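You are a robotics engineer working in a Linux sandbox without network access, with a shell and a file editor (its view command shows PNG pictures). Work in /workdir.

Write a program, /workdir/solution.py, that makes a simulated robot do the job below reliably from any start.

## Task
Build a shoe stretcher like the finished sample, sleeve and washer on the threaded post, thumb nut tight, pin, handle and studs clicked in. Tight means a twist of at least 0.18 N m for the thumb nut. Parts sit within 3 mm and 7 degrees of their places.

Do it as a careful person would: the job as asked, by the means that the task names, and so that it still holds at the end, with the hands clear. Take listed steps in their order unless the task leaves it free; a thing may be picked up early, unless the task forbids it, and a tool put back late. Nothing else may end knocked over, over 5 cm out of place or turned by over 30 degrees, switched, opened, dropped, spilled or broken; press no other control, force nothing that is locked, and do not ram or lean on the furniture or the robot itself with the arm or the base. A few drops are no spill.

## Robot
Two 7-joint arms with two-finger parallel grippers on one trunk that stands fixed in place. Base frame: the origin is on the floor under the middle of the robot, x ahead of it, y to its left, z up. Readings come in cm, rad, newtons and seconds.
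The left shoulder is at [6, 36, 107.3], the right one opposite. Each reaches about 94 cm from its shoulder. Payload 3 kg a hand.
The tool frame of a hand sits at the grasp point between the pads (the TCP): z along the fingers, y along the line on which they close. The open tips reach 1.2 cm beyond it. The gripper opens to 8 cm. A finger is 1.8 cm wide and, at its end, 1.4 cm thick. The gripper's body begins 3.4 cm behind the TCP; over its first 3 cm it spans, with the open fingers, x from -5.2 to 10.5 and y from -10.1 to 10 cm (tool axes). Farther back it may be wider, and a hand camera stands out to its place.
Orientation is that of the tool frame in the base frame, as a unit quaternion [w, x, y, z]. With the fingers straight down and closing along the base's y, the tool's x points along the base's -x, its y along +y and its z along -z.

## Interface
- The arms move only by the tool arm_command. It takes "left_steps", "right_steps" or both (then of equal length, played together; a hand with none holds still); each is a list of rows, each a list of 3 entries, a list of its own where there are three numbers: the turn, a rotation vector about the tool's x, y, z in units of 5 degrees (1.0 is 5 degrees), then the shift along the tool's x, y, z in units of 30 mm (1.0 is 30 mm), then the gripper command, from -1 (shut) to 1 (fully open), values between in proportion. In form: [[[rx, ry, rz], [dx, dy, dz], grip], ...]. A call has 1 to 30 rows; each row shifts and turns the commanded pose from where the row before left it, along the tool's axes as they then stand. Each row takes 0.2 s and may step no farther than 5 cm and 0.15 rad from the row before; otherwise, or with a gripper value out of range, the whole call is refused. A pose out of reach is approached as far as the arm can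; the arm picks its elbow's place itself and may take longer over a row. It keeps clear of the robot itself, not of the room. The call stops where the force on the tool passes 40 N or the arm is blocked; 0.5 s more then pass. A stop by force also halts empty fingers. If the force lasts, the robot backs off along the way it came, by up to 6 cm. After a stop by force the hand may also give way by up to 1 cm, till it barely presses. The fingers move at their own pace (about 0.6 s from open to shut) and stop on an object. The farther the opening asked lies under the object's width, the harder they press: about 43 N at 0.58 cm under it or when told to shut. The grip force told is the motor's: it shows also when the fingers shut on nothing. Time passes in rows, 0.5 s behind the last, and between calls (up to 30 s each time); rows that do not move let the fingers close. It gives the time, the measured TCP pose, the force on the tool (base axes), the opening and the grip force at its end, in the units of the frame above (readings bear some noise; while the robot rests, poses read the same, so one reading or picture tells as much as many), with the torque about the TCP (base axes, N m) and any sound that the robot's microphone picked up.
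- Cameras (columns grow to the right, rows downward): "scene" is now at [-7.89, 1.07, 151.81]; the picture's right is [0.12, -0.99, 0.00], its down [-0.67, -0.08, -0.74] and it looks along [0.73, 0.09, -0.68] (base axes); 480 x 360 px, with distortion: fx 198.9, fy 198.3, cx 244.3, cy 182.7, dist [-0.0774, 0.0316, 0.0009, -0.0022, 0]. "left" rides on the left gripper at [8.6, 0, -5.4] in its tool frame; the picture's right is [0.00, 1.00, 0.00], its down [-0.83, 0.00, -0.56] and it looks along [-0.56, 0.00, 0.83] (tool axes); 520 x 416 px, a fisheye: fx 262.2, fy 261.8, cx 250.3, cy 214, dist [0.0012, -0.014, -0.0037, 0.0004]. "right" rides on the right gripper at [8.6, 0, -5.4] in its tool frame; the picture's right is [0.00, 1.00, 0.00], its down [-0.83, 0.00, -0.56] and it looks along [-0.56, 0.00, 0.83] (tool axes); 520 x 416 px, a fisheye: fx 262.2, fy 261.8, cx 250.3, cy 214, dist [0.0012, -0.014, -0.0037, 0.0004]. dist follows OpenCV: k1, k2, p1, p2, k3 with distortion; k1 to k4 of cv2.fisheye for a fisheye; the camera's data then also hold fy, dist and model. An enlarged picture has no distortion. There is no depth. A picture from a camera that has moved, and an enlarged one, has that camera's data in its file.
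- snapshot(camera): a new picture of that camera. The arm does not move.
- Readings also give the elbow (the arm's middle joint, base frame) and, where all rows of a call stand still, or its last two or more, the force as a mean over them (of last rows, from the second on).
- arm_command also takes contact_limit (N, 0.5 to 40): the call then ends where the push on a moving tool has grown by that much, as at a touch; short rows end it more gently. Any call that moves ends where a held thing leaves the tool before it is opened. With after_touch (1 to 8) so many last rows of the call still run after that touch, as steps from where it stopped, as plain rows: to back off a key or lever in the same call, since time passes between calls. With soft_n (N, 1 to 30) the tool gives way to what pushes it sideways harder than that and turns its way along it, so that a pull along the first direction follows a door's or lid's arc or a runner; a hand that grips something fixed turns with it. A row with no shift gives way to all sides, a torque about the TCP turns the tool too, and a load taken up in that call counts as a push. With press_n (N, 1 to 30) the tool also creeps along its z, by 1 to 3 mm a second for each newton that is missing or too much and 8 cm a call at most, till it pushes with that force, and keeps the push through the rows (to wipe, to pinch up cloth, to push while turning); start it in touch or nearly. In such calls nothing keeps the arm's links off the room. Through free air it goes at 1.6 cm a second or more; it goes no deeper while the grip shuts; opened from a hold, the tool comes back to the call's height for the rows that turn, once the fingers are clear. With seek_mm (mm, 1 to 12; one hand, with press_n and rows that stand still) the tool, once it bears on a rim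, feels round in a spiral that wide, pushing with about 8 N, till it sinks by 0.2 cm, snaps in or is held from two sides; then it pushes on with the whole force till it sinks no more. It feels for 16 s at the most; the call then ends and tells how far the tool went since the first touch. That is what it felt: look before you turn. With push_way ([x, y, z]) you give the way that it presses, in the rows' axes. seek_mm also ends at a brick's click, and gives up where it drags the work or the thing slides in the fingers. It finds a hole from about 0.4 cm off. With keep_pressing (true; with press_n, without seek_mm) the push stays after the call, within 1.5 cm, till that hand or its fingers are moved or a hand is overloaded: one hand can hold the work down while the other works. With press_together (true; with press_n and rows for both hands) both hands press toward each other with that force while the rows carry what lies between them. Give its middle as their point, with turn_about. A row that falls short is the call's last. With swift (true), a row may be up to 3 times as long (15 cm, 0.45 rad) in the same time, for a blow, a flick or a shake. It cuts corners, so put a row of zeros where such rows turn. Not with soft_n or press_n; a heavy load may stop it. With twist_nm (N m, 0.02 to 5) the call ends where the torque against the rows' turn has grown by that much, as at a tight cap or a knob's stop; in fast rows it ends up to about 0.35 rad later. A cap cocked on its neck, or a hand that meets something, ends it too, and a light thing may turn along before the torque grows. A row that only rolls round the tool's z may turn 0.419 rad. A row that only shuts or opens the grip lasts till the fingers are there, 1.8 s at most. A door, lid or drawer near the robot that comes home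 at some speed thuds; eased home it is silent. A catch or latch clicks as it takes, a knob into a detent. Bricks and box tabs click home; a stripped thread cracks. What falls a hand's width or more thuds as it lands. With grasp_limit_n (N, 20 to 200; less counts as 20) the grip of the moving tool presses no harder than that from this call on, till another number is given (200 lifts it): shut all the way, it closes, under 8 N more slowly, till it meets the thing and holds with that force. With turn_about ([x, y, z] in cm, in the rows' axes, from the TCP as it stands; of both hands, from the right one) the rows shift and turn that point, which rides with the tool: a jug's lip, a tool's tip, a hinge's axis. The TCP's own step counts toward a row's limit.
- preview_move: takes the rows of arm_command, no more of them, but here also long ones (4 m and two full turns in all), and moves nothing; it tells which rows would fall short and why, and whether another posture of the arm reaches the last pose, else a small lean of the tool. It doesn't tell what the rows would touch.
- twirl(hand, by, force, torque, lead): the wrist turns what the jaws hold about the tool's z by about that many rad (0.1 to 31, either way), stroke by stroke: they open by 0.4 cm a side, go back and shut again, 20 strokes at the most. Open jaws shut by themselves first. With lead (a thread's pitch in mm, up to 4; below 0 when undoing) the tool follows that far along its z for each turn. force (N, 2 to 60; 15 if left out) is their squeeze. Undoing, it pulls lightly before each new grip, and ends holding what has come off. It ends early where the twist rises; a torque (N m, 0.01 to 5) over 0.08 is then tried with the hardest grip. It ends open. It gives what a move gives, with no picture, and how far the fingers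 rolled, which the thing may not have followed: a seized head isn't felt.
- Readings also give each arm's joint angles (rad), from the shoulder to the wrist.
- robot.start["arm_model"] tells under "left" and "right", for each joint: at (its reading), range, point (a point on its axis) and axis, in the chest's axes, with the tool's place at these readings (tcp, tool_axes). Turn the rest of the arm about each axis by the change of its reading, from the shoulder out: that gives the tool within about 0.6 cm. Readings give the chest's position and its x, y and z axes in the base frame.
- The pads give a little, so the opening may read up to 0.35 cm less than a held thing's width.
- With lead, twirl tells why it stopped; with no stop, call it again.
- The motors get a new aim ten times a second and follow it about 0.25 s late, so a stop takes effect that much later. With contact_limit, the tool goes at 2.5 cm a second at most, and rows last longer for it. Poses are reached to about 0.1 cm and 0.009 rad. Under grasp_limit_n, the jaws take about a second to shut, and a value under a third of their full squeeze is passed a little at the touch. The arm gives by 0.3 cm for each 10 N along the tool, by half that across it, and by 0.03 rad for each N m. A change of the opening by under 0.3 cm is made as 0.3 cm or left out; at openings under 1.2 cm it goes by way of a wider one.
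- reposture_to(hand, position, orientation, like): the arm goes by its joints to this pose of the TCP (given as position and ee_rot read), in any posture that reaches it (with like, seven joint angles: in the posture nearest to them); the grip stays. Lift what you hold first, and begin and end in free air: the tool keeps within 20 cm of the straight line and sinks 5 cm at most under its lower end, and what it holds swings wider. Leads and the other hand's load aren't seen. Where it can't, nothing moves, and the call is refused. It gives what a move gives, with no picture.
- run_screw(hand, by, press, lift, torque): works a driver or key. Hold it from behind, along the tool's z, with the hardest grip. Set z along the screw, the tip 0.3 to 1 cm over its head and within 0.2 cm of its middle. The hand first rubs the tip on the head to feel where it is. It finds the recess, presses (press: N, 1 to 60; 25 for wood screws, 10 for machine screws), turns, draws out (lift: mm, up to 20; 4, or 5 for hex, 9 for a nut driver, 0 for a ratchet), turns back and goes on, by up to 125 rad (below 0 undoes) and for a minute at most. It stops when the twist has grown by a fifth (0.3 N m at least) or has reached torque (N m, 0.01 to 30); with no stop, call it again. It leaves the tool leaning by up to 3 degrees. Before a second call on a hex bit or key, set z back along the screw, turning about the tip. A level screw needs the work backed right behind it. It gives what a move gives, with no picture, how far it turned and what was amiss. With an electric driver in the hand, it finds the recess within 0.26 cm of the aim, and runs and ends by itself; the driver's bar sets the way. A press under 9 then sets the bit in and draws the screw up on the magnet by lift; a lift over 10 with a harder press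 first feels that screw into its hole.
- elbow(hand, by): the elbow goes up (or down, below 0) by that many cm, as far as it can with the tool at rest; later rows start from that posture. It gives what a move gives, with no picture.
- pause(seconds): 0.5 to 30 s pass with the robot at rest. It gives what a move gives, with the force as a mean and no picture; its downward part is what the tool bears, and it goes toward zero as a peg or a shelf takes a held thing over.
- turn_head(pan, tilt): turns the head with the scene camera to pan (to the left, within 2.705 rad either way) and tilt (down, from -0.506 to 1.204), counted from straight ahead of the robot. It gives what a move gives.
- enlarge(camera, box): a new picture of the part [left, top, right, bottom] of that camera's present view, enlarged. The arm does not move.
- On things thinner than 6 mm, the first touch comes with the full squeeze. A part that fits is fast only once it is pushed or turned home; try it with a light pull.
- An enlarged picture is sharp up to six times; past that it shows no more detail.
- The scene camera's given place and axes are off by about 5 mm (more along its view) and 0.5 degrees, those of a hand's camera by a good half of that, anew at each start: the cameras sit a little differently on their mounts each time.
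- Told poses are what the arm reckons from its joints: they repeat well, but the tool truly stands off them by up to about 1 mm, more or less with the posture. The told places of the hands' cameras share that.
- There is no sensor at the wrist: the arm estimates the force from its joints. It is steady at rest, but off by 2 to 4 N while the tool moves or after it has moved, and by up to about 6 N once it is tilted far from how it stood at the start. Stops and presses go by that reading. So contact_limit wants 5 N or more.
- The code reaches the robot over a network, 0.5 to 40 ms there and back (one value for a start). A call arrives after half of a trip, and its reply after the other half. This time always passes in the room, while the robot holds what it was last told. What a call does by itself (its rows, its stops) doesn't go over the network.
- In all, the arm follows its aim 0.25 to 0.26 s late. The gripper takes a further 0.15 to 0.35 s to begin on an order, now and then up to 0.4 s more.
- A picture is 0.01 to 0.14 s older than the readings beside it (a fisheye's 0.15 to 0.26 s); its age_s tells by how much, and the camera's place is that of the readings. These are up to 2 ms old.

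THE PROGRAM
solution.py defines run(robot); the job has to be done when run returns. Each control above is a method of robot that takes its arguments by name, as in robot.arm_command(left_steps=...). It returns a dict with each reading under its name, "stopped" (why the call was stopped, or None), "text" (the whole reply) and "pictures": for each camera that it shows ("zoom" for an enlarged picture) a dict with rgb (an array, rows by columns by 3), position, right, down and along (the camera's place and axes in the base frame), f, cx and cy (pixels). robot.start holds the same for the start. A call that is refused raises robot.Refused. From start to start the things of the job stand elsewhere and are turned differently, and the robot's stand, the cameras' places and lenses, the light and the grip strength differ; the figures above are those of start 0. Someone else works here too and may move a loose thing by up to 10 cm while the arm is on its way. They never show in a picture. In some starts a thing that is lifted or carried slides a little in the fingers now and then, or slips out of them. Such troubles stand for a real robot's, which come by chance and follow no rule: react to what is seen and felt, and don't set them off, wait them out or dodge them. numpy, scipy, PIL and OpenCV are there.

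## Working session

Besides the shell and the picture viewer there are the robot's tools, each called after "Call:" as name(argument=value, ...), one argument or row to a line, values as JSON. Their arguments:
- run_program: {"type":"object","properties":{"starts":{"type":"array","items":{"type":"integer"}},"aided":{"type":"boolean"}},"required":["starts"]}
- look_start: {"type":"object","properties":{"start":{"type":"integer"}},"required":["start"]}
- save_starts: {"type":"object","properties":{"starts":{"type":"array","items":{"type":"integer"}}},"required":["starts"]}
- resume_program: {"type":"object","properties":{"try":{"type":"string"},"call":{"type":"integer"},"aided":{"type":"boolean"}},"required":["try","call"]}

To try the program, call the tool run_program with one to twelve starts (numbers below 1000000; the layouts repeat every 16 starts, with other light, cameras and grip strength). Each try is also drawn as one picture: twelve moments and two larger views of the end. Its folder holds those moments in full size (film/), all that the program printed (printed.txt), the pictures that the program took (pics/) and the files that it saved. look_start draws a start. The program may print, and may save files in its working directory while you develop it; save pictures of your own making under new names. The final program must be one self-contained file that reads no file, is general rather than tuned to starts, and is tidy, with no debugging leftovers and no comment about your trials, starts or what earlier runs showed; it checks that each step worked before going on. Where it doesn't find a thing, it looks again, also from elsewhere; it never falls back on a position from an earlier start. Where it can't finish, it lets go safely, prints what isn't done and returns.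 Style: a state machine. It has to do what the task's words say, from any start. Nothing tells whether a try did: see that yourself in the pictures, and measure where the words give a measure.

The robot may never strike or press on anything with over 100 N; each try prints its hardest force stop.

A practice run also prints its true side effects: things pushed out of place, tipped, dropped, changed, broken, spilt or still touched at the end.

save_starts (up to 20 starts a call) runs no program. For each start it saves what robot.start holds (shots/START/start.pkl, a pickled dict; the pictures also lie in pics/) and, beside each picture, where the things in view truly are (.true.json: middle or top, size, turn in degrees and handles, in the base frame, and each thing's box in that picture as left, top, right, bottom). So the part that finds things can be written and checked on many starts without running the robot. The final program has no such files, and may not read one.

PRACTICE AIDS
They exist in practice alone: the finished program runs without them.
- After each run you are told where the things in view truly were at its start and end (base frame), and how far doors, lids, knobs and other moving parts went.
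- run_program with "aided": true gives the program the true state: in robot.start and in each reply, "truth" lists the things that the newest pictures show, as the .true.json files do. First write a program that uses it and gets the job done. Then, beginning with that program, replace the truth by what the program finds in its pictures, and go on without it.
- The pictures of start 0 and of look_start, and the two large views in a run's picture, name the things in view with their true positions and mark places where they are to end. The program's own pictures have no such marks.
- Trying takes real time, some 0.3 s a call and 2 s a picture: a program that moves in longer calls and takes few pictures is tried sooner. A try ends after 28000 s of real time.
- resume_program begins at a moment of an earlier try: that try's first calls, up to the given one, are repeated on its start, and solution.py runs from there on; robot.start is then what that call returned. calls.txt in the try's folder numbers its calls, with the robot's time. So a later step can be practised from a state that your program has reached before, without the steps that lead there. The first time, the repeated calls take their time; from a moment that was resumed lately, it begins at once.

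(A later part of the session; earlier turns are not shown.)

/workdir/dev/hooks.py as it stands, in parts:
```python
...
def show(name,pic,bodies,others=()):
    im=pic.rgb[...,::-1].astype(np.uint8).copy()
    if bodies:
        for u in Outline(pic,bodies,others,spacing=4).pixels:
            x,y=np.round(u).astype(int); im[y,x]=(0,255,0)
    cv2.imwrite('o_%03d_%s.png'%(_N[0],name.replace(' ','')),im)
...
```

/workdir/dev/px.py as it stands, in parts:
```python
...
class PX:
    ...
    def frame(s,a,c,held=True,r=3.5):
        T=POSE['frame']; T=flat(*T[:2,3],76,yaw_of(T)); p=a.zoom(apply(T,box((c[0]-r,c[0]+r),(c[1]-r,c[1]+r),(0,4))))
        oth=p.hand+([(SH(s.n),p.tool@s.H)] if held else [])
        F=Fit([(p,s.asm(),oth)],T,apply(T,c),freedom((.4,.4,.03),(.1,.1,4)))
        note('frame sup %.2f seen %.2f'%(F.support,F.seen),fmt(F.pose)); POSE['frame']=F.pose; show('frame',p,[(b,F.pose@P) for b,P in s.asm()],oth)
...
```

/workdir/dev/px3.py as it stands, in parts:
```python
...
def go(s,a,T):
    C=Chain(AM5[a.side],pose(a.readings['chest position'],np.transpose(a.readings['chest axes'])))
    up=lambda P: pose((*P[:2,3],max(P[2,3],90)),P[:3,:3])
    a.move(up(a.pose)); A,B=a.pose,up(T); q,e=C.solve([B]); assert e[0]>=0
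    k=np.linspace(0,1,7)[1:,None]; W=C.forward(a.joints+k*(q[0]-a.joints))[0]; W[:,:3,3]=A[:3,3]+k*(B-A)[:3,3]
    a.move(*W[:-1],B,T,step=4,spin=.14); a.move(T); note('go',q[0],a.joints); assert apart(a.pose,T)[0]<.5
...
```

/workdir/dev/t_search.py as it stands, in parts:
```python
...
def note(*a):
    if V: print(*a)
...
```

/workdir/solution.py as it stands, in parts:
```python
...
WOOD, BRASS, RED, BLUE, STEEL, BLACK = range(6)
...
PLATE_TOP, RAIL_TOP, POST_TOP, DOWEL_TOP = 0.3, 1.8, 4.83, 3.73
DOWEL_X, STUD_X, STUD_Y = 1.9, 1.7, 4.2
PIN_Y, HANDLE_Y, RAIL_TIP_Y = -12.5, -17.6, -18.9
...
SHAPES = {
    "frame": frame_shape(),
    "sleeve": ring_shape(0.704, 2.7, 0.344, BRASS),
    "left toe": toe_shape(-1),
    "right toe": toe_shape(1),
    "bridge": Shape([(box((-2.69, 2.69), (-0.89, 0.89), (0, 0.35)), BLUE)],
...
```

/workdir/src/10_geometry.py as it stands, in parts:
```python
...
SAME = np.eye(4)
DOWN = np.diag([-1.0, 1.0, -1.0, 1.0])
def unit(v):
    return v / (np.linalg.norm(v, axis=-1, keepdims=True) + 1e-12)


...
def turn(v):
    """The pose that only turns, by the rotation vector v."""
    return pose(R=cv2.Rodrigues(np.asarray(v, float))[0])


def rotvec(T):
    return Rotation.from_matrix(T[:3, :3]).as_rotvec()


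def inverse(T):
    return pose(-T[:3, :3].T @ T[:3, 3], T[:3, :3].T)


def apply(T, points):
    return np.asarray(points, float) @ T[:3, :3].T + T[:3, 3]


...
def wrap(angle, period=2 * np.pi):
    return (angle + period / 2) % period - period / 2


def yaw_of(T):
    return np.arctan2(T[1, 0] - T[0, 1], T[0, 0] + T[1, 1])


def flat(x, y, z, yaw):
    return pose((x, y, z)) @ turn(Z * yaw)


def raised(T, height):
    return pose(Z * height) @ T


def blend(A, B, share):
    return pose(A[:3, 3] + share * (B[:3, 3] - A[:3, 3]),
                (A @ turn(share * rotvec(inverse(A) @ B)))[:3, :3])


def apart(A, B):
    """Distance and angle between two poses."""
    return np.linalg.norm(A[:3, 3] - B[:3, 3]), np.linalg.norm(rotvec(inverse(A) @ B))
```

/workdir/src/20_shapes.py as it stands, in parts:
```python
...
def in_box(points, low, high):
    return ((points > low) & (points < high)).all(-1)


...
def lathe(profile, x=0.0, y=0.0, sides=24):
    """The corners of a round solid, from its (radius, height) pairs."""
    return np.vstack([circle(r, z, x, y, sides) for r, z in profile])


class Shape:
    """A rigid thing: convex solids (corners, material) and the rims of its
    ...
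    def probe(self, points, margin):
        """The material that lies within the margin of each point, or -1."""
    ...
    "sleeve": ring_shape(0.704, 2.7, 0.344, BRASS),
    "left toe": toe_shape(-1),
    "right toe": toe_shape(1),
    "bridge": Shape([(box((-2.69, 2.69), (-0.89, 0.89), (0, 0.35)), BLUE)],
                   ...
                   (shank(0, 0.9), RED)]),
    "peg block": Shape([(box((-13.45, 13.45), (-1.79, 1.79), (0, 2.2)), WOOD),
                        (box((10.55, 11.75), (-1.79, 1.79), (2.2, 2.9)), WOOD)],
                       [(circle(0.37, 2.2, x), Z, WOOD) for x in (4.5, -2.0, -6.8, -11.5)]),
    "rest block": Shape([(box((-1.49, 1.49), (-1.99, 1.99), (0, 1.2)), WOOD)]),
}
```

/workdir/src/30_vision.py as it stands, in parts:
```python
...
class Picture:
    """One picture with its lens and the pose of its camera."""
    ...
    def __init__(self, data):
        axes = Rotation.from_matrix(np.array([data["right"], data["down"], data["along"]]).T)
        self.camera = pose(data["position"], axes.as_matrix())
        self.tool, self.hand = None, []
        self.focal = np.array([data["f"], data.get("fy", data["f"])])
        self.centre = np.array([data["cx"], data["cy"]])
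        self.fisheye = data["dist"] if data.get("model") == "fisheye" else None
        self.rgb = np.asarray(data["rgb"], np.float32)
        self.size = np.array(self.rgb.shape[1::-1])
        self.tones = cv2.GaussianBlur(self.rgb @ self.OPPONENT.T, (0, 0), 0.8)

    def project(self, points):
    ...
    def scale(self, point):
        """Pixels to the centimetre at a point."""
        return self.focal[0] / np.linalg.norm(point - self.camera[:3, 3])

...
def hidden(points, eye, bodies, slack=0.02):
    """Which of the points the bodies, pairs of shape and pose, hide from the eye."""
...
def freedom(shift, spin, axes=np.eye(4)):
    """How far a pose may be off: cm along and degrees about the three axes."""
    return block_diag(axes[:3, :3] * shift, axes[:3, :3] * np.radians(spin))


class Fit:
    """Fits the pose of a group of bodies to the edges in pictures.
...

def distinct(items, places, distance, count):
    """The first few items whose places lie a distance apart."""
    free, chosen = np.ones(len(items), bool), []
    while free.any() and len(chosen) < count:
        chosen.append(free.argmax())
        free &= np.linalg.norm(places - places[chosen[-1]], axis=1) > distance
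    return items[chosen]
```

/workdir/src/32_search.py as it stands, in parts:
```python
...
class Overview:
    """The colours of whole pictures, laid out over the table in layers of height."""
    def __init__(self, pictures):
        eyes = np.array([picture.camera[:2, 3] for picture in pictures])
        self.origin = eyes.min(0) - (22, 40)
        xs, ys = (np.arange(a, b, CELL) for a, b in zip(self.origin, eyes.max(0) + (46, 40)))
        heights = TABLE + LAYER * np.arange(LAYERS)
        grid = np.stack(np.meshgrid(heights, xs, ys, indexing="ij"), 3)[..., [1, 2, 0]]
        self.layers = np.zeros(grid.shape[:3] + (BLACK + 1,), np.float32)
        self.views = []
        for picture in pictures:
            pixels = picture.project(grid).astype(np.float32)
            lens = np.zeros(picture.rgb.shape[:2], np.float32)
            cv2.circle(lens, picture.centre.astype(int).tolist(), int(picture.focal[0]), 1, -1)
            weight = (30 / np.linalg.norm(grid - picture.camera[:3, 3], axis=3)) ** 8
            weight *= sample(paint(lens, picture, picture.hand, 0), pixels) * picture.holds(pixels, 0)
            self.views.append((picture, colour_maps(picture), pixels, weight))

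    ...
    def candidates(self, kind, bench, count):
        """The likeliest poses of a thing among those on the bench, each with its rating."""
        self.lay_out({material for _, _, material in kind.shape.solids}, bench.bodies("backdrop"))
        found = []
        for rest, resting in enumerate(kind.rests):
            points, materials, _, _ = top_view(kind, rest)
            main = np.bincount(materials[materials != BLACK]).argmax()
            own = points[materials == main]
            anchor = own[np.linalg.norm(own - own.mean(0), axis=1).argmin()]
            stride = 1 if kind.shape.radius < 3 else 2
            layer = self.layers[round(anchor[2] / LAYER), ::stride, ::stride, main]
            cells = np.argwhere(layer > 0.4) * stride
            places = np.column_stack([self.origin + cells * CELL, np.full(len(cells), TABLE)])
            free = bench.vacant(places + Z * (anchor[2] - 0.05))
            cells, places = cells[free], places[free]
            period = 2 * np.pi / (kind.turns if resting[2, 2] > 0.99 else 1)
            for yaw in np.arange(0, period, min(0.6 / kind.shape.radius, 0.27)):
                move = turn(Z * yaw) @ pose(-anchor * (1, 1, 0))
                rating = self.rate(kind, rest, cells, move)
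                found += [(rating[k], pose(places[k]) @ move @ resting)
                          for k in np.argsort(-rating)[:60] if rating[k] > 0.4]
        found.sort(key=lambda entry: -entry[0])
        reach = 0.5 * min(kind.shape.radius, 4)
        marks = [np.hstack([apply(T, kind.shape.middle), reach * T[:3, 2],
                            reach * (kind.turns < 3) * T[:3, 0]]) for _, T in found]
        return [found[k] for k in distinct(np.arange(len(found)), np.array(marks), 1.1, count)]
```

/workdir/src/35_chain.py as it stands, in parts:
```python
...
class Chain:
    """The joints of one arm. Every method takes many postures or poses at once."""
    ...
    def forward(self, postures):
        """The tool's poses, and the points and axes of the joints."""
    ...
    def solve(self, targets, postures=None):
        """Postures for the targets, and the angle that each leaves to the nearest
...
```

```bash
cd /workdir && cat > src/25_parts.py <<'E'

# ---------------------------------------------------------------- parts

TABLE = 76.0
TILTS = (0, 15, -15, 30, -30, 45)
PAD_MIDDLE, PAD_HALF = 0.33, 0.88
AROUND = np.array([turn(Z * k * np.pi / 6) for k in range(12)])

# The tool's pose in a part's axes, the width between the pads, how much the grasp
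# is disliked, and whether the fingertips have to feel for what the part lies on.
Grasp = namedtuple("Grasp", "tool width cost shallow")


def grasps(width, xy, floor, yaws, tilts=TILTS, rest=SAME, cost=0.0):
    """Grasps from above on a part at rest, with the fingertips down to the height floor."""
    result = []
    for yaw, tilt in itertools.product(np.radians(yaws), np.radians(tilts)):
        height = floor + PAD_HALF * (np.cos(tilt) + abs(np.sin(tilt)))
        tool = flat(*xy, height, yaw) @ DOWN @ turn(Y * tilt) @ pose(-Z * PAD_MIDDLE)
        result.append(Grasp(inverse(rest) @ tool, width, cost, 0 < floor < 0.1))
    return tuple(result)


@dataclass(eq=False)
class Kind:
    """What is known beforehand about a thing."""

    shape: Shape
    turns: int = 1                     # it is the same so many times in a turn about its z
    smooth: bool = False               # such a turn cannot be seen at all
    rests: tuple = (SAME,)             # how it may lie on the table
    landings: tuple = ((SAME, SAME),)  # how it may be let go there, and how it then lies
    grasps: tuple = ()
    seat: tuple = None                 # its place in the frame's axes
    way: tuple = (0, 0, 1)             # from where it comes to its seat
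    entry: float = 0.0                 # how far from its seat it meets the frame
    loose: float = 0.0                 # how far from its seat it may be let go
    fastening: str = None

    @property
    def alike(self):
        return AROUND[::12 // self.turns]

    def before_seat(self, distance):
        return pose(self.seat + np.multiply(self.way, distance))

    def way_left(self, T):
        return (T[:3, 3] - self.seat) @ self.way

    def leeway(self, T, shift, spin, axes=SAME):
        """The freedom of a fit near the pose T, without the turn that cannot be seen."""
        basis = freedom(shift, spin, axes)
        basis[3:] -= self.smooth * np.outer(T[:3, 2], T[:3, 2]) @ basis[3:]
        return basis

    def resting_leeway(self, T, shift, rise):
        spin = min(75 * shift / self.shape.radius, 10)
        if T[2, 2] > 0.9995:
            return self.leeway(T, (shift, shift, rise), (0.25, 0.25, spin))
        return self.leeway(T, (shift, shift, max(rise, 0.12)), (4, 4, spin))


def on_side(height, dip=0.0):
    """A round part on its side, its top toward x, its foot dipped by some degrees."""
    return pose(Z * height) @ turn(Y * np.radians(90 - dip))


def toe_kind(name, side):
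    def across(skew):
        return side * skew - 90, side * skew + 90

    return Kind(SHAPES[name], seat=(0, 0, PLATE_TOP), entry=DOWEL_TOP - PLATE_TOP, loose=0.25,
                grasps=grasps(2.9, (side * 2.05, 2.9), 1.2, across(4))
                + grasps(2.1, (side * 1.95, -1.8), 1.7, across(2), (0,), cost=1.5)
                + grasps(2.1, (side * 1.95, -1.95), 1.7, across(2), (15, -15), cost=3.0))


def peg_kind(name, width, floor, side, head, **more):
    """A round part that is taken by its head, upright or from its side."""
    return Kind(SHAPES[name], 12, True, **more,
                grasps=grasps(width, (0, 0), floor, (0,))
                + grasps(width, (head, 0), 0.12, (0, 180), (0, -15, -27, 30, 45), side, 1.0))


def handle_kind():
    def resting(height, dip, lean=0.0):
        return pose(Z * height) @ turn(Y * np.radians(lean)) @ turn(X * np.radians(90 - dip))

    lying, propped = resting(0.8, 3), resting(2.5, 33)
    leaning = [resting(height, dip, side * lean) for side in (-1, 1)
               for height, dip, lean in ((1.5, 14, 13), (2.3, 33, 26))]
    holds = grasps(1.6, (0, 0), -0.7, (0,)) + grasps(6.4, (0, 0), 0.2, (90, -90), (0, -22, 30), lying)
    for x in (-1.9, 1.9):
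        holds += grasps(1.6, (x, 0), 0.2, (0, 180), (0, -22, 30), lying)
        holds += grasps(1.6, (x, 0), 1.9, (0, 180), (0, -25, 25), propped)
    return Kind(SHAPES["handle"], 2, rests=(lying, propped, *leaning), grasps=holds,
                landings=((lying, lying), (propped, lying)), seat=(0, HANDLE_Y, RAIL_TOP + 3.0),
                entry=1.2, loose=0.3, fastening="click")


def stud_kind(side):
    return peg_kind("stud", 1.8, 0.13, on_side(0.9), 0.8, rests=(on_side(0.9), on_side(0.75, 37)),
                    landings=(), seat=(side * STUD_X, STUD_Y, 3.1), entry=0.9, loose=0.5,
                    fastening="click")


# The parts in the order in which they go on the frame.
PARTS = {
    "sleeve": peg_kind("sleeve", 1.4, 1.5, on_side(0.7), 2.2, rests=(SAME, on_side(0.7)),
                       seat=(0, 0, PLATE_TOP), entry=POST_TOP - PLATE_TOP, loose=2.2),
    "right toe": toe_kind("right toe", 1),
    "left toe": toe_kind("left toe", -1),
    "bridge": Kind(SHAPES["bridge"], 2, rests=(SAME, pose(Z * 1.2)),
                   grasps=grasps(1.8, (0, 0), 0.06, (0,), (0,))
                   + grasps(5.4, (0, 0), -0.35, (90,), TILTS[:5], cost=0.3)
                   + grasps(5.4, (0, 0), 0.06, (90,), (0,), cost=1.0),
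                   seat=(0, 0, 3.1), entry=POST_TOP - 3.1, loose=0.4),
    "washer": Kind(SHAPES["washer"], 12, True, rests=(SAME, pose(Z * 2.2)),
                   grasps=grasps(1.8, (0, 0), -0.25, (0,), TILTS[:5])
                   + grasps(1.8, (0, 0), 0.05, (0,), (0,), cost=2.0),
                   seat=(0, 0, 3.45), entry=POST_TOP - 3.45, loose=0.45),
    "nut": Kind(SHAPES["nut"], 12, grasps=grasps(2.7, (0, 0), 0.4, (15,)),
                seat=(0, 0, 3.7), entry=POST_TOP - 3.7, loose=0.75, fastening="thread"),
    "heel": Kind(SHAPES["heel"], grasps=grasps(4.6, (0, 0.6), 1.3, (90, -90))
                 + grasps(5.0, (0, 0), 2.4, (0, 180), cost=1.0),
                 seat=(0, PIN_Y, 0), way=(0, -1, 0), entry=PIN_Y + 2.5 - RAIL_TIP_Y),
    "pin": peg_kind("pin", 1.7, 0.15, on_side(0.84, 6), 0.7, rests=(on_side(0.84, 6),), landings=(),
                    seat=(0, PIN_Y, 4.0), entry=2.8, loose=1.2, fastening="click"),
    "handle": handle_kind(),
    "right stud": stud_kind(1),
    "left stud": stud_kind(-1),
}


def assembly(before=None):
    """The frame with the parts that come before the named one, or with all."""
    names = itertools.takewhile(lambda name: name != before, PARTS)
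    return [(SHAPES["frame"], SAME)] + [(PARTS[name].shape, pose(PARTS[name].seat)) for name in names]


FIXED = {
    "sample": Kind(Shape([(apply(T, corners), material) for shape, T in assembly()
                          for corners, _, material in shape.solids])),
    "peg block": Kind(SHAPES["peg block"]),
    "rest block": Kind(SHAPES["rest block"], 2),
}
KINDS = {
    **FIXED,
    "frame": Kind(SHAPES["frame"], grasps=grasps(1.4, (0, -5.2), 0.7, (90, -90))
                  + grasps(1.4, (0, -7.7), 0.7, (90, -90), cost=1.0)
                  + grasps(0.6, (0, 0), 2.9, (0, 20, -20, 160, 180, 200), cost=2.0)),
    **PARTS,
}

# Where things are kept while they wait: on what, and at which pose in its axes.
STUD_HOLES = [("peg block", pose((x, 0, 2.2))) for x in (-6.8, -11.5)]
HOMES = {
    "washer": [("peg block", pose((11.2, 0, 2.9)))],
    "pin": [("peg block", pose((-2.0, 0, 2.8)))],
    "handle": [("peg block", pose((4.5, 0, 5.2)) @ T) for T in AROUND[:6]],
    "right stud": STUD_HOLES,
    "left stud": STUD_HOLES,
    "rest block": [("bridge", pose(-Z * 1.2))],
}

# What stands in line with the sample and behind it, in its axes: its sign, the
# stacks of shoe boxes, and the things on the desk.
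BACKDROP = Shape([(box((-1.1, 3.1), (-31.6, -22.4), (0, 3.6)), BLACK),
                  (box((-1.0, 30), (-110, -34), (0, 27.5)), BLACK),
                  (box((6, 30), (-34, 16), (0, 6)), BLACK)])

E
cat >> src/10_geometry.py <<'E'
def spread(poses, points):
    """The points as each of the poses places them."""
    return points @ poses[:, :3, :3].transpose(0, 2, 1) + poses[:, None, :3, 3]


def placed(T, bodies):
    return [(shape, T @ P) for shape, P in bodies]


E
python3 - <<'E'
f='src/30_vision.py'; s=open(f).read()
s=s.replace("self.tool, self.hand = None, []","self.tool, self.hand, self.load = None, [], []")
s=s.replace('''def distinct(''','''def best_fit(sights, guess, pivot, usual, wide):
    """The fit within the usual freedom, unless the wide one gives a clearly better fit."""
    fit = Fit(sights, guess, pivot, usual)
    if fit.support < 0.88:
        other = Fit(sights, guess, pivot, wide)
        if other.support > fit.support + 0.1:
            note("    wide fit %.2f > %.2f" % (other.support, fit.support))  #DEV
            return other
    return fit


def distinct(''')
open(f,'w').write(s.rstrip()+'\n\n\n')
f='src/32_search.py'; s=open(f).read()
s=s.replace("picture.hand, 0)","picture.hand + picture.load, 0)")
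open(f,'w').write(s)
E
cat > src/38_clearance.py <<'E'

# ---------------------------------------------------------------- clearance


def skin(xs, ys, zs, spacing=1.1):
    """Points all over the faces of a box."""
    points = box(*(np.linspace(*span, int(np.ceil(np.ptp(span) / spacing)) + 1)
                   for span in (xs, ys, zs)))
    return points[~in_box(points, points.min(0), points.max(0))]


# In the tool's axes: the gripper's body, its plug, the camera, the wrist.
HAND_POINTS = np.vstack([
    skin((-2.1, 2.1), (-10, 10), (-10, -3.7)), skin((-5.2, -3), (-1.6, 1.6), (-10, -4.5)),
    skin((3.2, 9.8), (-2.5, 2.5), (-10, -5.15)), skin((10.7, 11.6), (-2.5, 2.5), (-10, -7.5)),
    lathe([(6.9, -11.6), (6.9, -13.8)] + [(4.7, z) for z in range(-27, -14, 3)], sides=32)])


def finger_points(openings, room=0.0):
    """Points on both fingers for each of the openings, with some room round them."""
    pad = skin((-0.88 - room, 0.88 + room), (0, 1.45 + room), (-0.55, 1.18), 0.45)
    shank = skin((-1.05 - room, 1.05 + room), (0.8, 1.55 + room), (-3.4, -0.55), 0.55)
    shank[:, 1] += np.interp(shank[:, 2], (-2, -0.55), (1.25, 0))
    finger = np.vstack([pad, shank]) + np.multiply.outer(openings, Y / 2)[:, None]
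    return np.hstack([finger, finger * (1, -1, 1)])


def touches(points, bodies, margin):
    """Which of the points lie within the margin of one of the bodies."""
    result = np.zeros(len(points), bool)
    for shape, T in bodies:
        result |= shape.probe(apply(inverse(T), points), margin) >= 0
    return result


def clashes(clouds, bodies, margin):
    """Which of the clouds of points come within the margin of the table or of a body."""
    low, high = clouds.min(1) - margin, clouds.max(1) + margin
    result = low[:, 2] < TABLE
    for shape, T in bodies:
        corners = apply(T, shape.corners)
        near = np.flatnonzero(~result & (low < corners.max(0)).all(1) & (high > corners.min(0)).all(1))
        rows, columns = np.nonzero(clouds[near, :, 2] < corners[:, 2].max() + margin)
        result[near[rows[touches(clouds[near[rows], columns], [(shape, T)], margin)]]] = True
    return result


def fingers_clash(tools, openings, bodies, room=0.0, margin=0.0):
    """Where the fingers have no room; their tips may just rest on something."""
    return clashes(spread(tools, finger_points(openings, room)) + Z * 0.08, bodies, margin)

E
cat > src/40_arm.py <<'E'

# ---------------------------------------------------------------- arms

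CAMERA_MOUNT = pose((8.62, 0, -5.4), [[0, -0.82652, -0.5629], [1, 0, 0], [0, -0.5629, 0.82652]])
WIDEST = 8.0
TOUCH = 8.0
CLEAR = TABLE + 6.8

FINGER = Shape([(box((-0.97, 0.97), (-0.1, 1.5), (-0.6, 1.25)), BLACK),
                (np.vstack([box((-1, 1), (0.75, 1.6), (-0.45,)),
                            box((-1.2, 1.2), (1.1, 2.8), (-3.4, -2.0))]), BLACK)])
PALM = Shape([(box((-2.1, 2.1), (-10, 10), (-9, -3.3)), BLACK)])
FINGER_EDGES = np.array([
    [(0.869, 1.428, 1.071), (0.866, 1.443, -0.45)], [(0.868, 0.946, 1.031), (0.886, 0.941, -0.542)],
    [(0.886, 0.941, -0.542), (0.891, 0.1, -0.511)], [(0.871, 1.523, -0.469), (0.941, 1.95, -1.209)],
    [(0.89, 0.803, -0.555), (-0.902, 0.8, -0.558)], [(-0.902, 0.8, -0.558), (-1.008, 1.535, -1.842)],
    [(-0.902, 0.8, -0.558), (-0.81, 0.04, -0.533)], [(0.723, 0.908, 1.138), (0.662, 0.061, 1.167)]])


class Setback(Exception):
    """A step did not go as expected."""


@dataclass
class Hold:
    """A thing in the fingers: its bodies, its pose in the tool's axes, the fingers' gap."""

    group: list
    pose: np.ndarray
    gap: float


class Arm:
    """One arm with its gripper and camera. It keeps the robot's latest readings."""

    def __init__(self, robot, side, readings):
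        self.robot, self.side, self.readings = robot, side, readings
        self.chain = Chain(readings["arm_model"][side],
                           pose(readings["chest position"], np.transpose(readings["chest axes"])))
        self.parking = pose((36, 60 if side == "left" else -60, 104)) @ DOWN
        self.mount, self.calibrated = CAMERA_MOUNT, False
        self.opening, self.hold, self.heard = WIDEST, None, ""

    @property
    def pose(self):
        w, x, y, z = self.readings[self.side + "_ee_rot"]
        return pose(self.readings[self.side + "_position"],
                    Rotation.from_quat([x, y, z, w]).as_matrix())

    @property
    def gap(self):
        return self.readings[self.side + "_finger_gap"]

    @property
    def joints(self):
        return np.array(self.readings[self.side + "_joint angles"])

    @property
    def force(self):
        return np.array(self.readings[self.side + "_wrist_force"])

    @property
    def torque(self):
        return np.array(self.readings[self.side + "_wrist_torque"])

    def call(self, control, **arguments):
        """Runs a control; tells why it stopped short, or None."""
        try:
            reply = getattr(self.robot, control)(**arguments)
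        except self.robot.Refused as refusal:
            raise Setback(f"the robot refused a move: {refusal}") from refusal
        self.readings.update(reply)
        self.heard += "".join(line for line in reply["text"].splitlines() if line.startswith("heard"))
        if self.hold and self.gap < 0.5 * self.hold.gap:
            self.hold = None
            raise Setback("the part left the fingers")
        return reply["stopped"]

    def rows(self, targets, step, spin):
        """Rows that lead through the target poses in straight lines."""
        rows, here = [], self.pose
        grip = float(np.clip(2 * self.opening / WIDEST - 1, -1, 1))
        for target in targets:
            distance, angle = apart(here, target)
            count = int(np.ceil(max(distance / step, angle / spin, 0.5)))
            for left in range(count, 0, -1):
                there = blend(here, target, 1 / left)
                change = inverse(here) @ there
                rows.append([(np.degrees(rotvec(change)) / 5).tolist(),
                             (change[:3, 3] / 3).tolist(), grip])
                here = there
        return rows

    def move(self, *targets, step=2.0, spin=0.14, **options):
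        """Goes through the poses; tells why it stopped short, or None."""
        rows = self.rows(targets, step, spin)
        for first in range(0, len(rows), 30):
            steps = {self.side + "_steps": rows[first:first + 30]}
            if stopped := self.call("arm_command", **steps, **options):
                return stopped
        return None

    def feel(self, target, step=0.15, limit=TOUCH):
        """Goes gently toward a pose; tells whether a touch ended the way."""
        return bool(self.move(target, step=step, contact_limit=limit))

    def settle(self, target, tolerance=0.04):
        """Corrects the pose till it is reached closely."""
        for _ in range(4):
            distance, angle = apart(self.pose, target)
            if (distance < tolerance and angle < 0.01) or self.feel(target, 0.4):
                return

    def bear_down(self, force, *targets, **options):
        """Presses straight down while it goes through the poses."""
        return self.move(*targets, press_n=force, push_way=(-self.pose[2, :3]).tolist(), **options)

    def let_up(self):
        """Takes a press back, by as much as the arm has given."""
        self.move(raised(self.pose, 0.03 * max(self.force[2], 0.0)), step=0.3)

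    def grip(self, opening):
        self.opening = min(opening, WIDEST)
        self.move(self.pose)

    def tip_points(self):
        """Points on the fingers and on what they hold, in the tool's axes."""
        load = placed(self.hold.pose, self.hold.group) if self.hold else []
        return np.vstack([*finger_points([max(self.gap, self.opening)])]
                         + [apply(T, shape.points[::4]) for shape, T in load])

    def lifted(self, T, level):
        """The pose, raised till all of the hand and its load is above a level."""
        lowest = apply(T, np.vstack([self.tip_points(), HAND_POINTS]))[:, 2].min()
        return raised(T, max(level - lowest, 0.0))

    def route(self, goal, posture, bodies):
        """A low, free path to above the goal, with the hand turning as the joints allow."""
        start = self.pose
        count = max(apart(start, goal)[0] / 1.5, np.abs(posture - self.joints).max() / 0.07, 2)
        shares = np.linspace(0, 1, 2 * int(count / 2) + 1)[:, None]
        line = self.chain.forward(self.joints + shares * (posture - self.joints))[0]
        line[:, :3, 3] = start[:3, 3] + shares * (goal - start)[:3, 3]
        line[[0, -1]] = start, goal
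        tips = self.tip_points()
        lowest = spread(line, np.vstack([tips, HAND_POINTS]))[..., 2].min(1)
        for bow, level in itertools.product((0, 6, 12, 20), (1.5, 3.5, 5.0, 6.8, 9.0, 12.0)):
            path = line.copy()
            path[:, 0, 3] -= bow * np.sin(np.pi * shares[:, 0])
            path[:, 2, 3] += np.maximum(TABLE + level - lowest, 0)
            if not (clashes(spread(path[1:-1], tips), bodies, 0.9).any()
                    or clashes(spread(path[1:-1], HAND_POINTS), bodies, 0.9).any()):
                return path[::2]
        raise Setback("there is no free way for the hand")

    def travel(self, goal, bodies):
        """Rises, crosses over the bodies and comes down to a pose in free air."""
        (posture,), (ease,) = self.chain.solve([goal])
        if ease < 0:
            raise Setback("the place is out of reach")
        path = self.route(goal, posture, bodies)
        if apart(self.pose, path[0])[0] > 0.3:
            self.move(path[0])
        stopped = self.move(*path[1:], step=4.5, spin=0.149)
        if not stopped and apart(self.pose, path[-1])[1] > 0.1:
            self.move(self.lifted(self.pose, CLEAR + 8))
            high = self.lifted(goal, CLEAR + 8)
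            x, y, z, w = Rotation.from_matrix(high[:3, :3]).as_quat().tolist()
            self.call("reposture_to", hand=self.side, position=high[:3, 3].tolist(),
                      orientation=[w, x, y, z], like=posture.tolist())
        for _ in range(2):
            if not stopped and apart(self.pose, goal)[0] > 0.25:
                stopped = self.move(goal)
        if stopped or apart(self.pose, goal)[0] > 0.6:
            raise Setback(f"the {self.side} hand did not get where it should")

    def hand_bodies(self, T):
        """What of the hand may be in its camera's way."""
        return [(PALM, T)] + [(FINGER, T @ turn(Z * a) @ pose(Y * self.gap / 2)) for a in (0, np.pi)]

    def aim(self, picture, T):
        """Tells a picture where the tool is, and with it the camera, the hand and its load."""
        picture.tool, picture.camera, picture.hand = T, T @ self.mount, self.hand_bodies(T)
        picture.load = placed(T @ self.hold.pose, self.hold.group) if self.hold else []
        return picture

    def picture(self, data):
        picture = Picture(data)
        return self.aim(picture, pose(self.pose[:3, 3], (picture.camera @ inverse(CAMERA_MOUNT))[:3, :3]))

    def snapshot(self):
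        return self.picture(self.robot.snapshot(camera=self.side)["pictures"][self.side])

    @functools.cached_property
    def lens(self):
        return self.snapshot()

    def zoom(self, points, margin=12):
        """An enlarged picture that holds the points."""
        size = self.lens.size - 1
        pixels = np.clip(self.aim(self.lens, self.pose).project(points), (50, 0), size - (70, 0))
        side = np.clip(np.ptp(pixels, axis=0).max() + 2 * margin, 80, 300)
        corner = np.clip((pixels.min(0) + pixels.max(0) - side) / 2, 0, size - side)
        reply = self.robot.enlarge(camera=self.side,
                                   box=[int(v) for v in (*corner, *(corner + side))])
        return self.picture(reply["pictures"]["zoom"])

    def calibrate(self):
        """Finds how the camera sits on its mount from its view of the fingers."""
        sights = []
        for opening, groups in ((1.6, ([-1, 1],)), (WIDEST, ([-1], [1]))):
            self.grip(opening)
            for sides in groups:
                lines = np.vstack([(FINGER_EDGES + Y * self.gap / 2) * (1, s, 1) for s in sides])
                picture = self.zoom(apply(self.pose, lines.reshape(-1, 3)), margin=22)
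                picture.camera = CAMERA_MOUNT
                fingers = Shape([], [(line, unit(X - Z), BLACK) for line in lines])
                sights.append((picture, [(fingers, SAME)], []))
        fit = Fit(sights, SAME, CAMERA_MOUNT[:3, 3], freedom(0.25, 0.2))
        if fit.support > 0.65:
            self.mount, self.calibrated = inverse(fit.pose) @ CAMERA_MOUNT, True
        note("calibrate", self.side, round(fit.support, 2), self.mount[:3, 3])  #DEV

E
cat > src/50_bench.py <<'E'

# ---------------------------------------------------------------- the bench


class Bench:
    """Where things are, as last seen."""

    def __init__(self):
        self.lying = {}      # poses in the base frame
        self.fitted = {}     # poses in the frame's axes
        self.extent = None   # the corners of an area that is known to be table

    def place_of(self, name):
        if name in self.fitted:
            return self.lying["frame"] @ self.fitted[name]
        return self.lying[name]

    def group(self, name):
        """A thing with all that goes along with it, in its own axes."""
        along = self.fitted.items() if name == "frame" else ()
        return [(KINDS[name].shape, SAME)] + [(KINDS[part].shape, T) for part, T in along]

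    def bodies(self, *but):
        """Shapes and poses of everything but the named things."""
        names = [name for name in self.lying if name not in but]
        if "frame" in names:
            names += [name for name in self.fitted if name not in but]
        bodies = [(KINDS[name].shape, self.place_of(name)) for name in names]
        if "sample" in names and "backdrop" not in but:
            bodies.append((BACKDROP, self.lying["sample"]))
        return bodies

    def vacant(self, points):
        """Which points lie in front of the sample's line and in no known thing."""
        free = ~touches(points, self.bodies(), 0.1)
        if "sample" in self.lying:
            free &= apply(inverse(self.lying["sample"]), points)[:, 0] < -0.8
        return free

    def record(self, name, seen, expected):
        """Notes a pose; a thing that rests just as expected keeps that height and tilt."""
        level = pose((*seen[:2, 3], expected[2, 3]),
                     (turn(Z * yaw_of(seen @ inverse(expected))) @ expected)[:3, :3])
        rise, tilt = apart(level, seen)
        self.lying[name] = level if rise < 0.25 and tilt < 0.03 else seen


def shown(picture, points, others):
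    """The share of the points that a picture shows."""
    inside = picture.holds(picture.project(points))
    return (inside & ~hidden(points, picture.camera[:3, 3], picture.hand + picture.load + others)).mean()


class Search:
    """Looks for things on the table from where the hands' cameras are now."""

    ORDER = ("sample", "peg block", "frame", "right toe", "left toe", "heel", "bridge",
             "rest block", "right stud", "left stud", "handle", "nut", "sleeve", "pin", "washer")

    def __init__(self, bench, arms):
        self.bench, self.arms = bench, arms
        self.wholes = [arm.snapshot() for arm in arms]
        self.zooms = []

    @functools.cached_property
    def overview(self):
        return Overview(self.wholes)

    def pictures_of(self, points):
        """Enlarged pictures of the points from the cameras that see them well."""
        worth = [shown(whole, points, self.bench.bodies()) * whole.scale(points.mean(0))
                 for whole in self.wholes]
        for arm, whole, value in zip(self.arms, self.wholes, worth):
            if value > max(0.85 * max(worth), 0.5):
                inside = points[whole.holds(whole.project(points))]
                size = max(np.ptp(points, axis=0).max(), 4)
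                taken = [zoom for owner, zoom in self.zooms
                         if owner is arm and zoom.holds(zoom.project(inside)).mean() > 0.97
                         and zoom.scale(points[0]) * size > 90]
                if not taken:
                    taken = [arm.zoom(inside)]
                    self.zooms.append((arm, taken[0]))
                yield taken[0]

    def examine(self, name, guess):
        """Fits a thing near a guess; gives its pose and how surely it is there."""
        kind, group, others = KINDS[name], self.bench.group(name), self.bench.bodies()
        points = np.vstack([apply(T, shape.points[::7]) for shape, T in placed(guess, group)])
        sights = [(picture, group, picture.hand + picture.load + others)
                  for picture in self.pictures_of(points)]
        fit = Fit(sights, guess, apply(guess, kind.shape.middle), kind.resting_leeway(guess, 0.4, 0.05))
        upper = apply(fit.pose, kind.shape.points[kind.shape.points[:, 2] >= 0])
        possible = touches(upper, others, -0.3).mean() < 0.05
        return fit.pose, possible * fit.support * min(1.0, 0.5 + 1.5 * fit.seen)

    def guesses(self, name, last):
        """Where a thing may be: where it last was, where it is kept, where its colours show."""
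        if last is not None:
            yield 1.0, last
        for holder, T in HOMES.get(name, ()):
            if holder in self.bench.lying:
                home = self.bench.lying[holder] @ T
                top = apply(home, [Z * (KINDS[name].shape.high[2] - 0.2)])
                if home[2, 3] > TABLE - 0.5 and not touches(top, self.bench.bodies(holder), 0).any():
                    yield 1.0, home
        yield from self.overview.candidates(KINDS[name], self.bench, 8)

    def find(self, name, bar, last=None):
        """Puts a thing on the bench if it is seen more surely than the bar."""
        best, allowance = None, 0.08 * (name in ("sample", "frame"))
        for rating, guess in self.guesses(name, last):
            if 0.75 + 0.25 * rating > bar:
                seen, merit = self.examine(name, guess)
                certainty = 0.75 * merit + 0.25 * rating + allowance
                if certainty > bar:
                    best, bar = (seen, guess), certainty
                    if rating == 1.0 and bar > 0.8:
                        break
        if best is not None:
            note("  found", name, "%.2f" % bar, best[0][:3, 3], round(np.degrees(yaw_of(best[0]))))  #DEV
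            self.bench.record(name, *best)
        return best is not None

    def renew(self):
        """Looks for everything anew, the plainest first; names what is missing."""
        bench = self.bench
        last, bench.lying = bench.lying, {}
        names = [name for name in self.ORDER if name not in bench.fitted]
        for bar, name in itertools.product((0.76, 0.68), names):
            if name not in bench.lying:
                self.find(name, bar, last.get(name))
        missing = [name for name in names if name not in bench.lying]
        bench.lying.update({name: last[name] for name in missing if name in last})
        return missing

E
cat > src/60_planner.py <<'E'

# ---------------------------------------------------------------- planning

# One thing taken and put: to a pose on the table, or with no goal to its seat.
Move = namedtuple("Move", "name arm grasp origin goal")

ROOMY, TIGHT = 1.4, 0.45   # how much wider than a thing the fingers may open
EXTRA_MOVE = 6.0


def strain(arm, tools):
    """How hard it is for an arm to reach each of the poses; endless where it cannot."""
    postures, ease = arm.chain.solve(tools)
    wrists = tools[:, :3, 3] - 21 * tools[:, :3, 2]
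    other_hand = arm.parking[:2, 3] * (1, -1)
    room = np.minimum(np.linalg.norm(tools[:, :2, 3] - other_hand, axis=1),
                      np.linalg.norm(wrists[:, :2] - other_hand, axis=1))
    cost = 8 * np.maximum(0.3 - ease, 0) + 0.1 * np.abs(postures[:, 6] + 0.4)
    return np.where((ease > 0.04) & (room > 28), cost, np.inf)


def can_fasten(kind, tools, seats):
    """Whether a part that is held so at these seats can be fastened in the same grip."""
    true = np.abs(wrap(np.arctan2(seats[..., 1, 0], seats[..., 0, 0]), 2 * np.pi / kind.turns)) < 0.01
    return true & (tools[..., 2, 2] < (-0.99 if kind.fastening == "thread" else -0.68))


class Planner:
    """Chooses arms, grasps and places. Costs are arrays over arm, grasp and place."""

    def __init__(self, bench, arms):
        self.bench, self.arms = bench, arms
        self.site = None

    @staticmethod
    def costs(arms, kind, holds, places, bodies, margin=0.0):
        """What it costs to have a hand in each grasp on a thing at each of the places."""
        size = len(holds), len(places)
        tools = (places @ np.array([hold.tool for hold in holds])[:, None]).reshape(-1, 4, 4)
        widths = np.repeat([hold.width for hold in holds], len(places))
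        fits = [not touches(apply(hold.tool, HAND_POINTS), [(kind.shape, SAME)], 0.3).any()
                for hold in holds]
        free = np.flatnonzero(np.repeat(fits, len(places))
                              & (np.abs(tools[:, 2, 1]) < 0.3) & (tools[:, 2, 2] < -0.2))
        free = free[~fingers_clash(tools[free], widths[free] + TIGHT, bodies, margin=margin)]
        free = free[~clashes(spread(tools[free], HAND_POINTS), bodies, 0.7 + 3 * margin)]
        result = np.full((len(arms), len(tools)), np.inf)
        if len(free):
            cramped = fingers_clash(tools[free], widths[free] + ROOMY, bodies, room=0.2)
            camera_height = unit(CAMERA_MOUNT[:3, 3]) @ tools[free, 2, :3].T
            cost = cramped + np.arccos(np.minimum(-tools[free, 2, 2], 1))
            cost += 4 * np.maximum(0.5 - camera_height, 0)
            result[:, free] = [cost + strain(arm, tools[free]) for arm in arms]
        return result.reshape(len(arms), *size)

    def pick_costs(self, name):
        kind = KINDS[name]
        costs = self.costs(self.arms, kind, kind.grasps, self.bench.place_of(name) @ kind.alike,
                           self.bench.bodies(name))
        idle = [apart(arm.pose, arm.parking)[0] < 3 for arm in self.arms]
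        return costs + np.add.outer(0.4 * np.array(idle), [hold.cost for hold in kind.grasps])[..., None]

    def seat_costs(self, name, site, others, arms=None, holds=None, margin=0.0):
        """The poses in the frame's axes in which a part may be put on, and their costs."""
        kind, arms, holds = KINDS[name], arms or self.arms, holds or KINDS[name].grasps
        turns = AROUND if kind.fastening else kind.alike
        bodies = others + placed(site, assembly(name))

        def costs_at(distance):
            return self.costs(arms, kind, holds, site @ kind.before_seat(distance) @ turns, bodies, margin)

        costs = costs_at(0.0)
        seats = pose(kind.seat) @ turns
        firm = can_fasten(kind, seats @ np.array([hold.tool for hold in holds])[:, None], seats)
        if kind.fastening == "thread":
            costs = np.where(firm, np.max([np.roll(costs, k, 2) for k in range(7)], 0), np.inf)
        elif kind.way[2]:
            costs = np.minimum(costs, costs_at(kind.loose) + 0.5)
        else:
            costs = np.maximum(costs, costs_at(kind.entry + 1.0))
        if kind.fastening == "click":
            costs = costs + 3.0 * ~firm
        return seats, costs

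    def goal_costs(self, name, site, others):
        if name == "frame":
            return self.costs(self.arms, KINDS[name], KINDS[name].grasps, site[None], others)
        return self.seat_costs(name, site, others)[1]

    def in_the_way(self, name, site):
        """The loose parts that lie where a thing has to go."""
        kind = KINDS[name]
        track = [SAME] if name == "frame" else [
            kind.before_seat(distance) for distance in np.linspace(0, kind.entry + 1.0, 4)]
        points = spread(site @ np.array(track), kind.shape.points[::4]).reshape(-1, 3)
        later = list(KINDS)[list(KINDS).index(name) + 1:]
        return [other for other in later if other in self.bench.lying
                and touches(points, [(KINDS[other].shape, self.bench.lying[other])], 0.8).any()]

    def spots(self, step):
        """Points all over the known part of the table."""
        (x0, y0), (x1, y1) = self.bench.extent
        return apply(self.bench.lying["sample"], box(np.arange(x0, x1, step), np.arange(y0, y1, 2), [0]))

    def on_table(self, clouds):
        local = apply(inverse(self.bench.lying["sample"]), clouds)[..., :2]
        return in_box(local, *self.bench.extent).all(-1)

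    def overreach(self, points):
        """How far the points lie beyond the easy reach of both arms."""
        return sum(np.maximum(np.linalg.norm((points - arm.chain.shoulder)[..., :2], axis=-1) - 74, 0)
                   for arm in self.arms)

    def other_sites(self, count):
        """Promising poses for the frame, with room for the whole stretcher."""
        bench, here = self.bench, self.bench.lying["frame"]
        yaws = yaw_of(bench.lying["sample"]) + np.radians([0, 8, -8, 180])
        sites = np.array([flat(*point, yaw) for point in self.spots(1.0) for yaw in yaws])
        sites = sites[self.on_table(spread(sites, box((-4, 4), (-19, 7), [0])))]
        zones = spread(sites, WORK_ZONE)
        free = ~clashes(zones, bench.bodies("frame", *PARTS), 0.6)
        sites, zones = sites[free], zones[free]
        rough = (0.5 * self.overreach(sites[:, :3, 3]) + 0.1 * self.overreach(zones.mean(1))
                 + 0.05 * np.linalg.norm((sites - here)[:, :3, 3], axis=1)
                 + 2.0 * np.linalg.norm((sites - here)[:, :3, 0], axis=1))
        for name in PARTS.keys() & bench.lying.keys():
            rough += 2.0 * clashes(zones, [(PARTS[name].shape, bench.lying[name])], 0.6)
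        sites = sites[np.argsort(rough)]
        return distinct(sites, np.hstack([sites[:, :2, 3] * (2, 1), 8 * sites[:, :2, 0]]), 5.0, count)

    def choose_site(self):
        """Leaves the frame where it is, unless the job is much easier with it elsewhere."""
        bench, here = self.bench, self.bench.lying["frame"]
        fixed = bench.bodies("frame", *PARTS)
        picks = {name: self.pick_costs(name).min(2) for name in ("frame", *PARTS) if name in bench.lying}

        def effort(site, enough):
            total, blockers = 0.0, set()
            for name in list(picks)[site is here:]:
                put = self.goal_costs(name, site, fixed).min(2)
                relay = picks[name].min() + put.min() + EXTRA_MOVE * (1 if KINDS[name].landings else 50)
                total += min((picks[name] + put).min(), relay, put.min() + 50, 300)
                blockers.update(self.in_the_way(name, site))
                if total > enough:
                    break
            return total + EXTRA_MOVE * len(blockers)

        self.site, least = None, effort(here, np.inf)
        note("site here %.1f" % least)  #DEV
        if least > 2 * EXTRA_MOVE + 2.0 * len(picks):
            for site in self.other_sites(10):
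                extra = 2 * EXTRA_MOVE + 2 * apart(here, site)[1]
                total = extra + effort(site, least - extra)
                note("site", site[:2, 3], round(np.degrees(yaw_of(site))), "%.1f" % total)  #DEV
                if total < least:
                    self.site, least = site, total

    def frame_goal(self):
        return self.bench.lying["frame"] if self.site is None else self.site

    def move_for(self, name, picks, puts, goal):
        """The cheapest move, from the costs of picking and those of putting by arm and grasp."""
        total = picks + puts[..., None]
        arm, hold, alike = np.unravel_index(total.argmin(), total.shape)
        if not np.isfinite(total.min()):
            return None
        kind = KINDS[name]
        note("plan", name, self.arms[arm].side, "grasp", hold, "cost %.1f" % total.min(), "to", goal if goal is None else goal[0][:3, 3])  #DEV
        return Move(name, self.arms[arm], kind.grasps[hold],
                    self.bench.place_of(name) @ kind.alike[alike], goal)

    def direct(self, name):
        """The move that brings a thing straight to where it belongs."""
        site = self.frame_goal()
        puts = self.goal_costs(name, site, self.bench.bodies(name, "frame")).min(2)
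        return self.move_for(name, self.pick_costs(name), puts, (site, site) if name == "frame" else None)

    def regrip(self, name):
        """The move that takes a part where it sits on the frame, to bring it home."""
        kind, bench = KINDS[name], self.bench
        seats, puts = self.seat_costs(name, bench.lying["frame"], bench.bodies("frame"))
        true = np.arange(0, len(seats), len(seats) // kind.turns)
        nearest = [true[np.argmin([apart(T, seats[k])[1] for k in true])]
                   for T in bench.fitted[name] @ kind.alike]
        return self.move_for(name, self.pick_costs(name) + puts[..., nearest], np.zeros(puts.shape[:2]), None)

    def free_spots(self, name, near, count):
        """Free places on the table for a part, out of the stretcher's way."""
        site, room = self.frame_goal(), min(KINDS[name].shape.radius, 4.0) + 1.5
        spots = self.spots(2.0)
        clouds = spots[:, None] + lathe([(room * share, 1.1) for share in (0.15, 0.45, 0.75, 1)])
        spots = spots[self.on_table(clouds)
                      & ~clashes(clouds, self.bench.bodies(name) + [(WORK_ROOM, site)], 0.8)]
        detour = np.linalg.norm(spots - near, axis=1) + np.linalg.norm(spots - site[:3, 3], axis=1) / 2
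        spots = spots[np.argsort(self.overreach(spots) + 0.2 * detour)]
        return distinct(spots, spots, 5.0, count)

    def landings(self, name, near, arms, holds):
        """Ways to lay a part down: for each its two poses, what it costs to put it
        so, and what it then costs to bring it to its seat."""
        kind, bench, site = KINDS[name], self.bench, self.frame_goal()
        others = bench.bodies(name)
        later = self.goal_costs(name, site, bench.bodies("frame", *PARTS)).min(2)
        later += [hold.cost for hold in kind.grasps]
        for spot, (let_go, resting) in itertools.product(self.free_spots(name, near, 8), kind.landings):
            centred = pose(-apply(resting, kind.shape.middle) * (1, 1, 0))
            moves = pose(spot) @ AROUND[:12 // kind.turns if resting[2, 2] > 0.99 else 12] @ centred
            outlines = spread(moves @ resting, kind.shape.points[::4]) * (1, 1, 0) + Z * (TABLE + 1.1)
            moves = moves[self.on_table(outlines) & ~clashes(outlines, others + [(WORK_ROOM, site)], 1.0)]
            if len(moves):
                def costs_of(T, arms, holds):
                    places = ((moves @ T)[:, None] @ kind.alike).reshape(-1, 4, 4)
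                    costs = self.costs(arms, kind, holds, places, others)
                    return costs.reshape(len(arms), len(holds), len(moves), -1)

                puts = costs_of(let_go, arms, holds)
                onward = (costs_of(resting, self.arms, kind.grasps).min(3) + later[..., None]).min((0, 1))
                for k, j in np.ndindex(puts.shape[2:]):
                    poses = tuple(moves[k] @ T @ kind.alike[j] for T in (let_go, resting))
                    yield poses, puts[:, :, k, j], onward[k] + 0.02 * np.linalg.norm(spot - near)

    def aside(self, name):
        """The move that lays a part down where it can be taken better."""
        picks = self.pick_costs(name)
        if not np.isfinite(picks.min()):
            return None
        near = self.bench.place_of(name)[:3, 3]
        best = min(self.landings(name, near, self.arms, KINDS[name].grasps), default=None,
                   key=lambda way: (picks.min(2) + way[1]).min() + way[2])
        return best and self.move_for(name, picks, best[1] + best[2], best[0])

    def neighbours(self, name):
        """The loose parts close to a thing or to where it has to go."""
        kind, bench = KINDS[name], self.bench
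        ends = np.array([bench.place_of(name), self.frame_goal() @ pose(kind.seat or (0, 0, 0))])
        points = spread(ends, kind.shape.points[::4]).reshape(-1, 3)
        gaps = {other: np.linalg.norm(points - bench.lying[other][:3, 3], axis=1).min()
                for other in PARTS if other != name and other in bench.lying}
        return sorted((other for other in gaps if gaps[other] < 8), key=gaps.get)

    def next_move(self, part):
        """The move that best helps to put a part on, or None."""
        if part in self.bench.fitted and self.site is None:
            return self.regrip(part)
        name = part if self.site is None else "frame"
        blockers = self.in_the_way(name, self.frame_goal())
        move = None if blockers else self.direct(name) or (self.aside(name) if name == part else None)
        return move or next(filter(None, map(self.aside, blockers or self.neighbours(name))), None)

E
cat >> src/25_parts.py <<'E'
# The room that the work takes on the table, in the frame's axes, and points all over it.
WORK_ROOM = Shape([(box((-5.5, 5.5), (-24.5, 10.5), (0, 3)), BLACK)])
WORK_ZONE = np.vstack([box(np.linspace(-3.6, 3.6, 7), np.linspace(-2, 10, 11), [0.9]),
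                       box(np.linspace(-3.2, 3.2, 6), np.linspace(-24, -3, 19), [0.9])])

E
```

```text
(no output)
```

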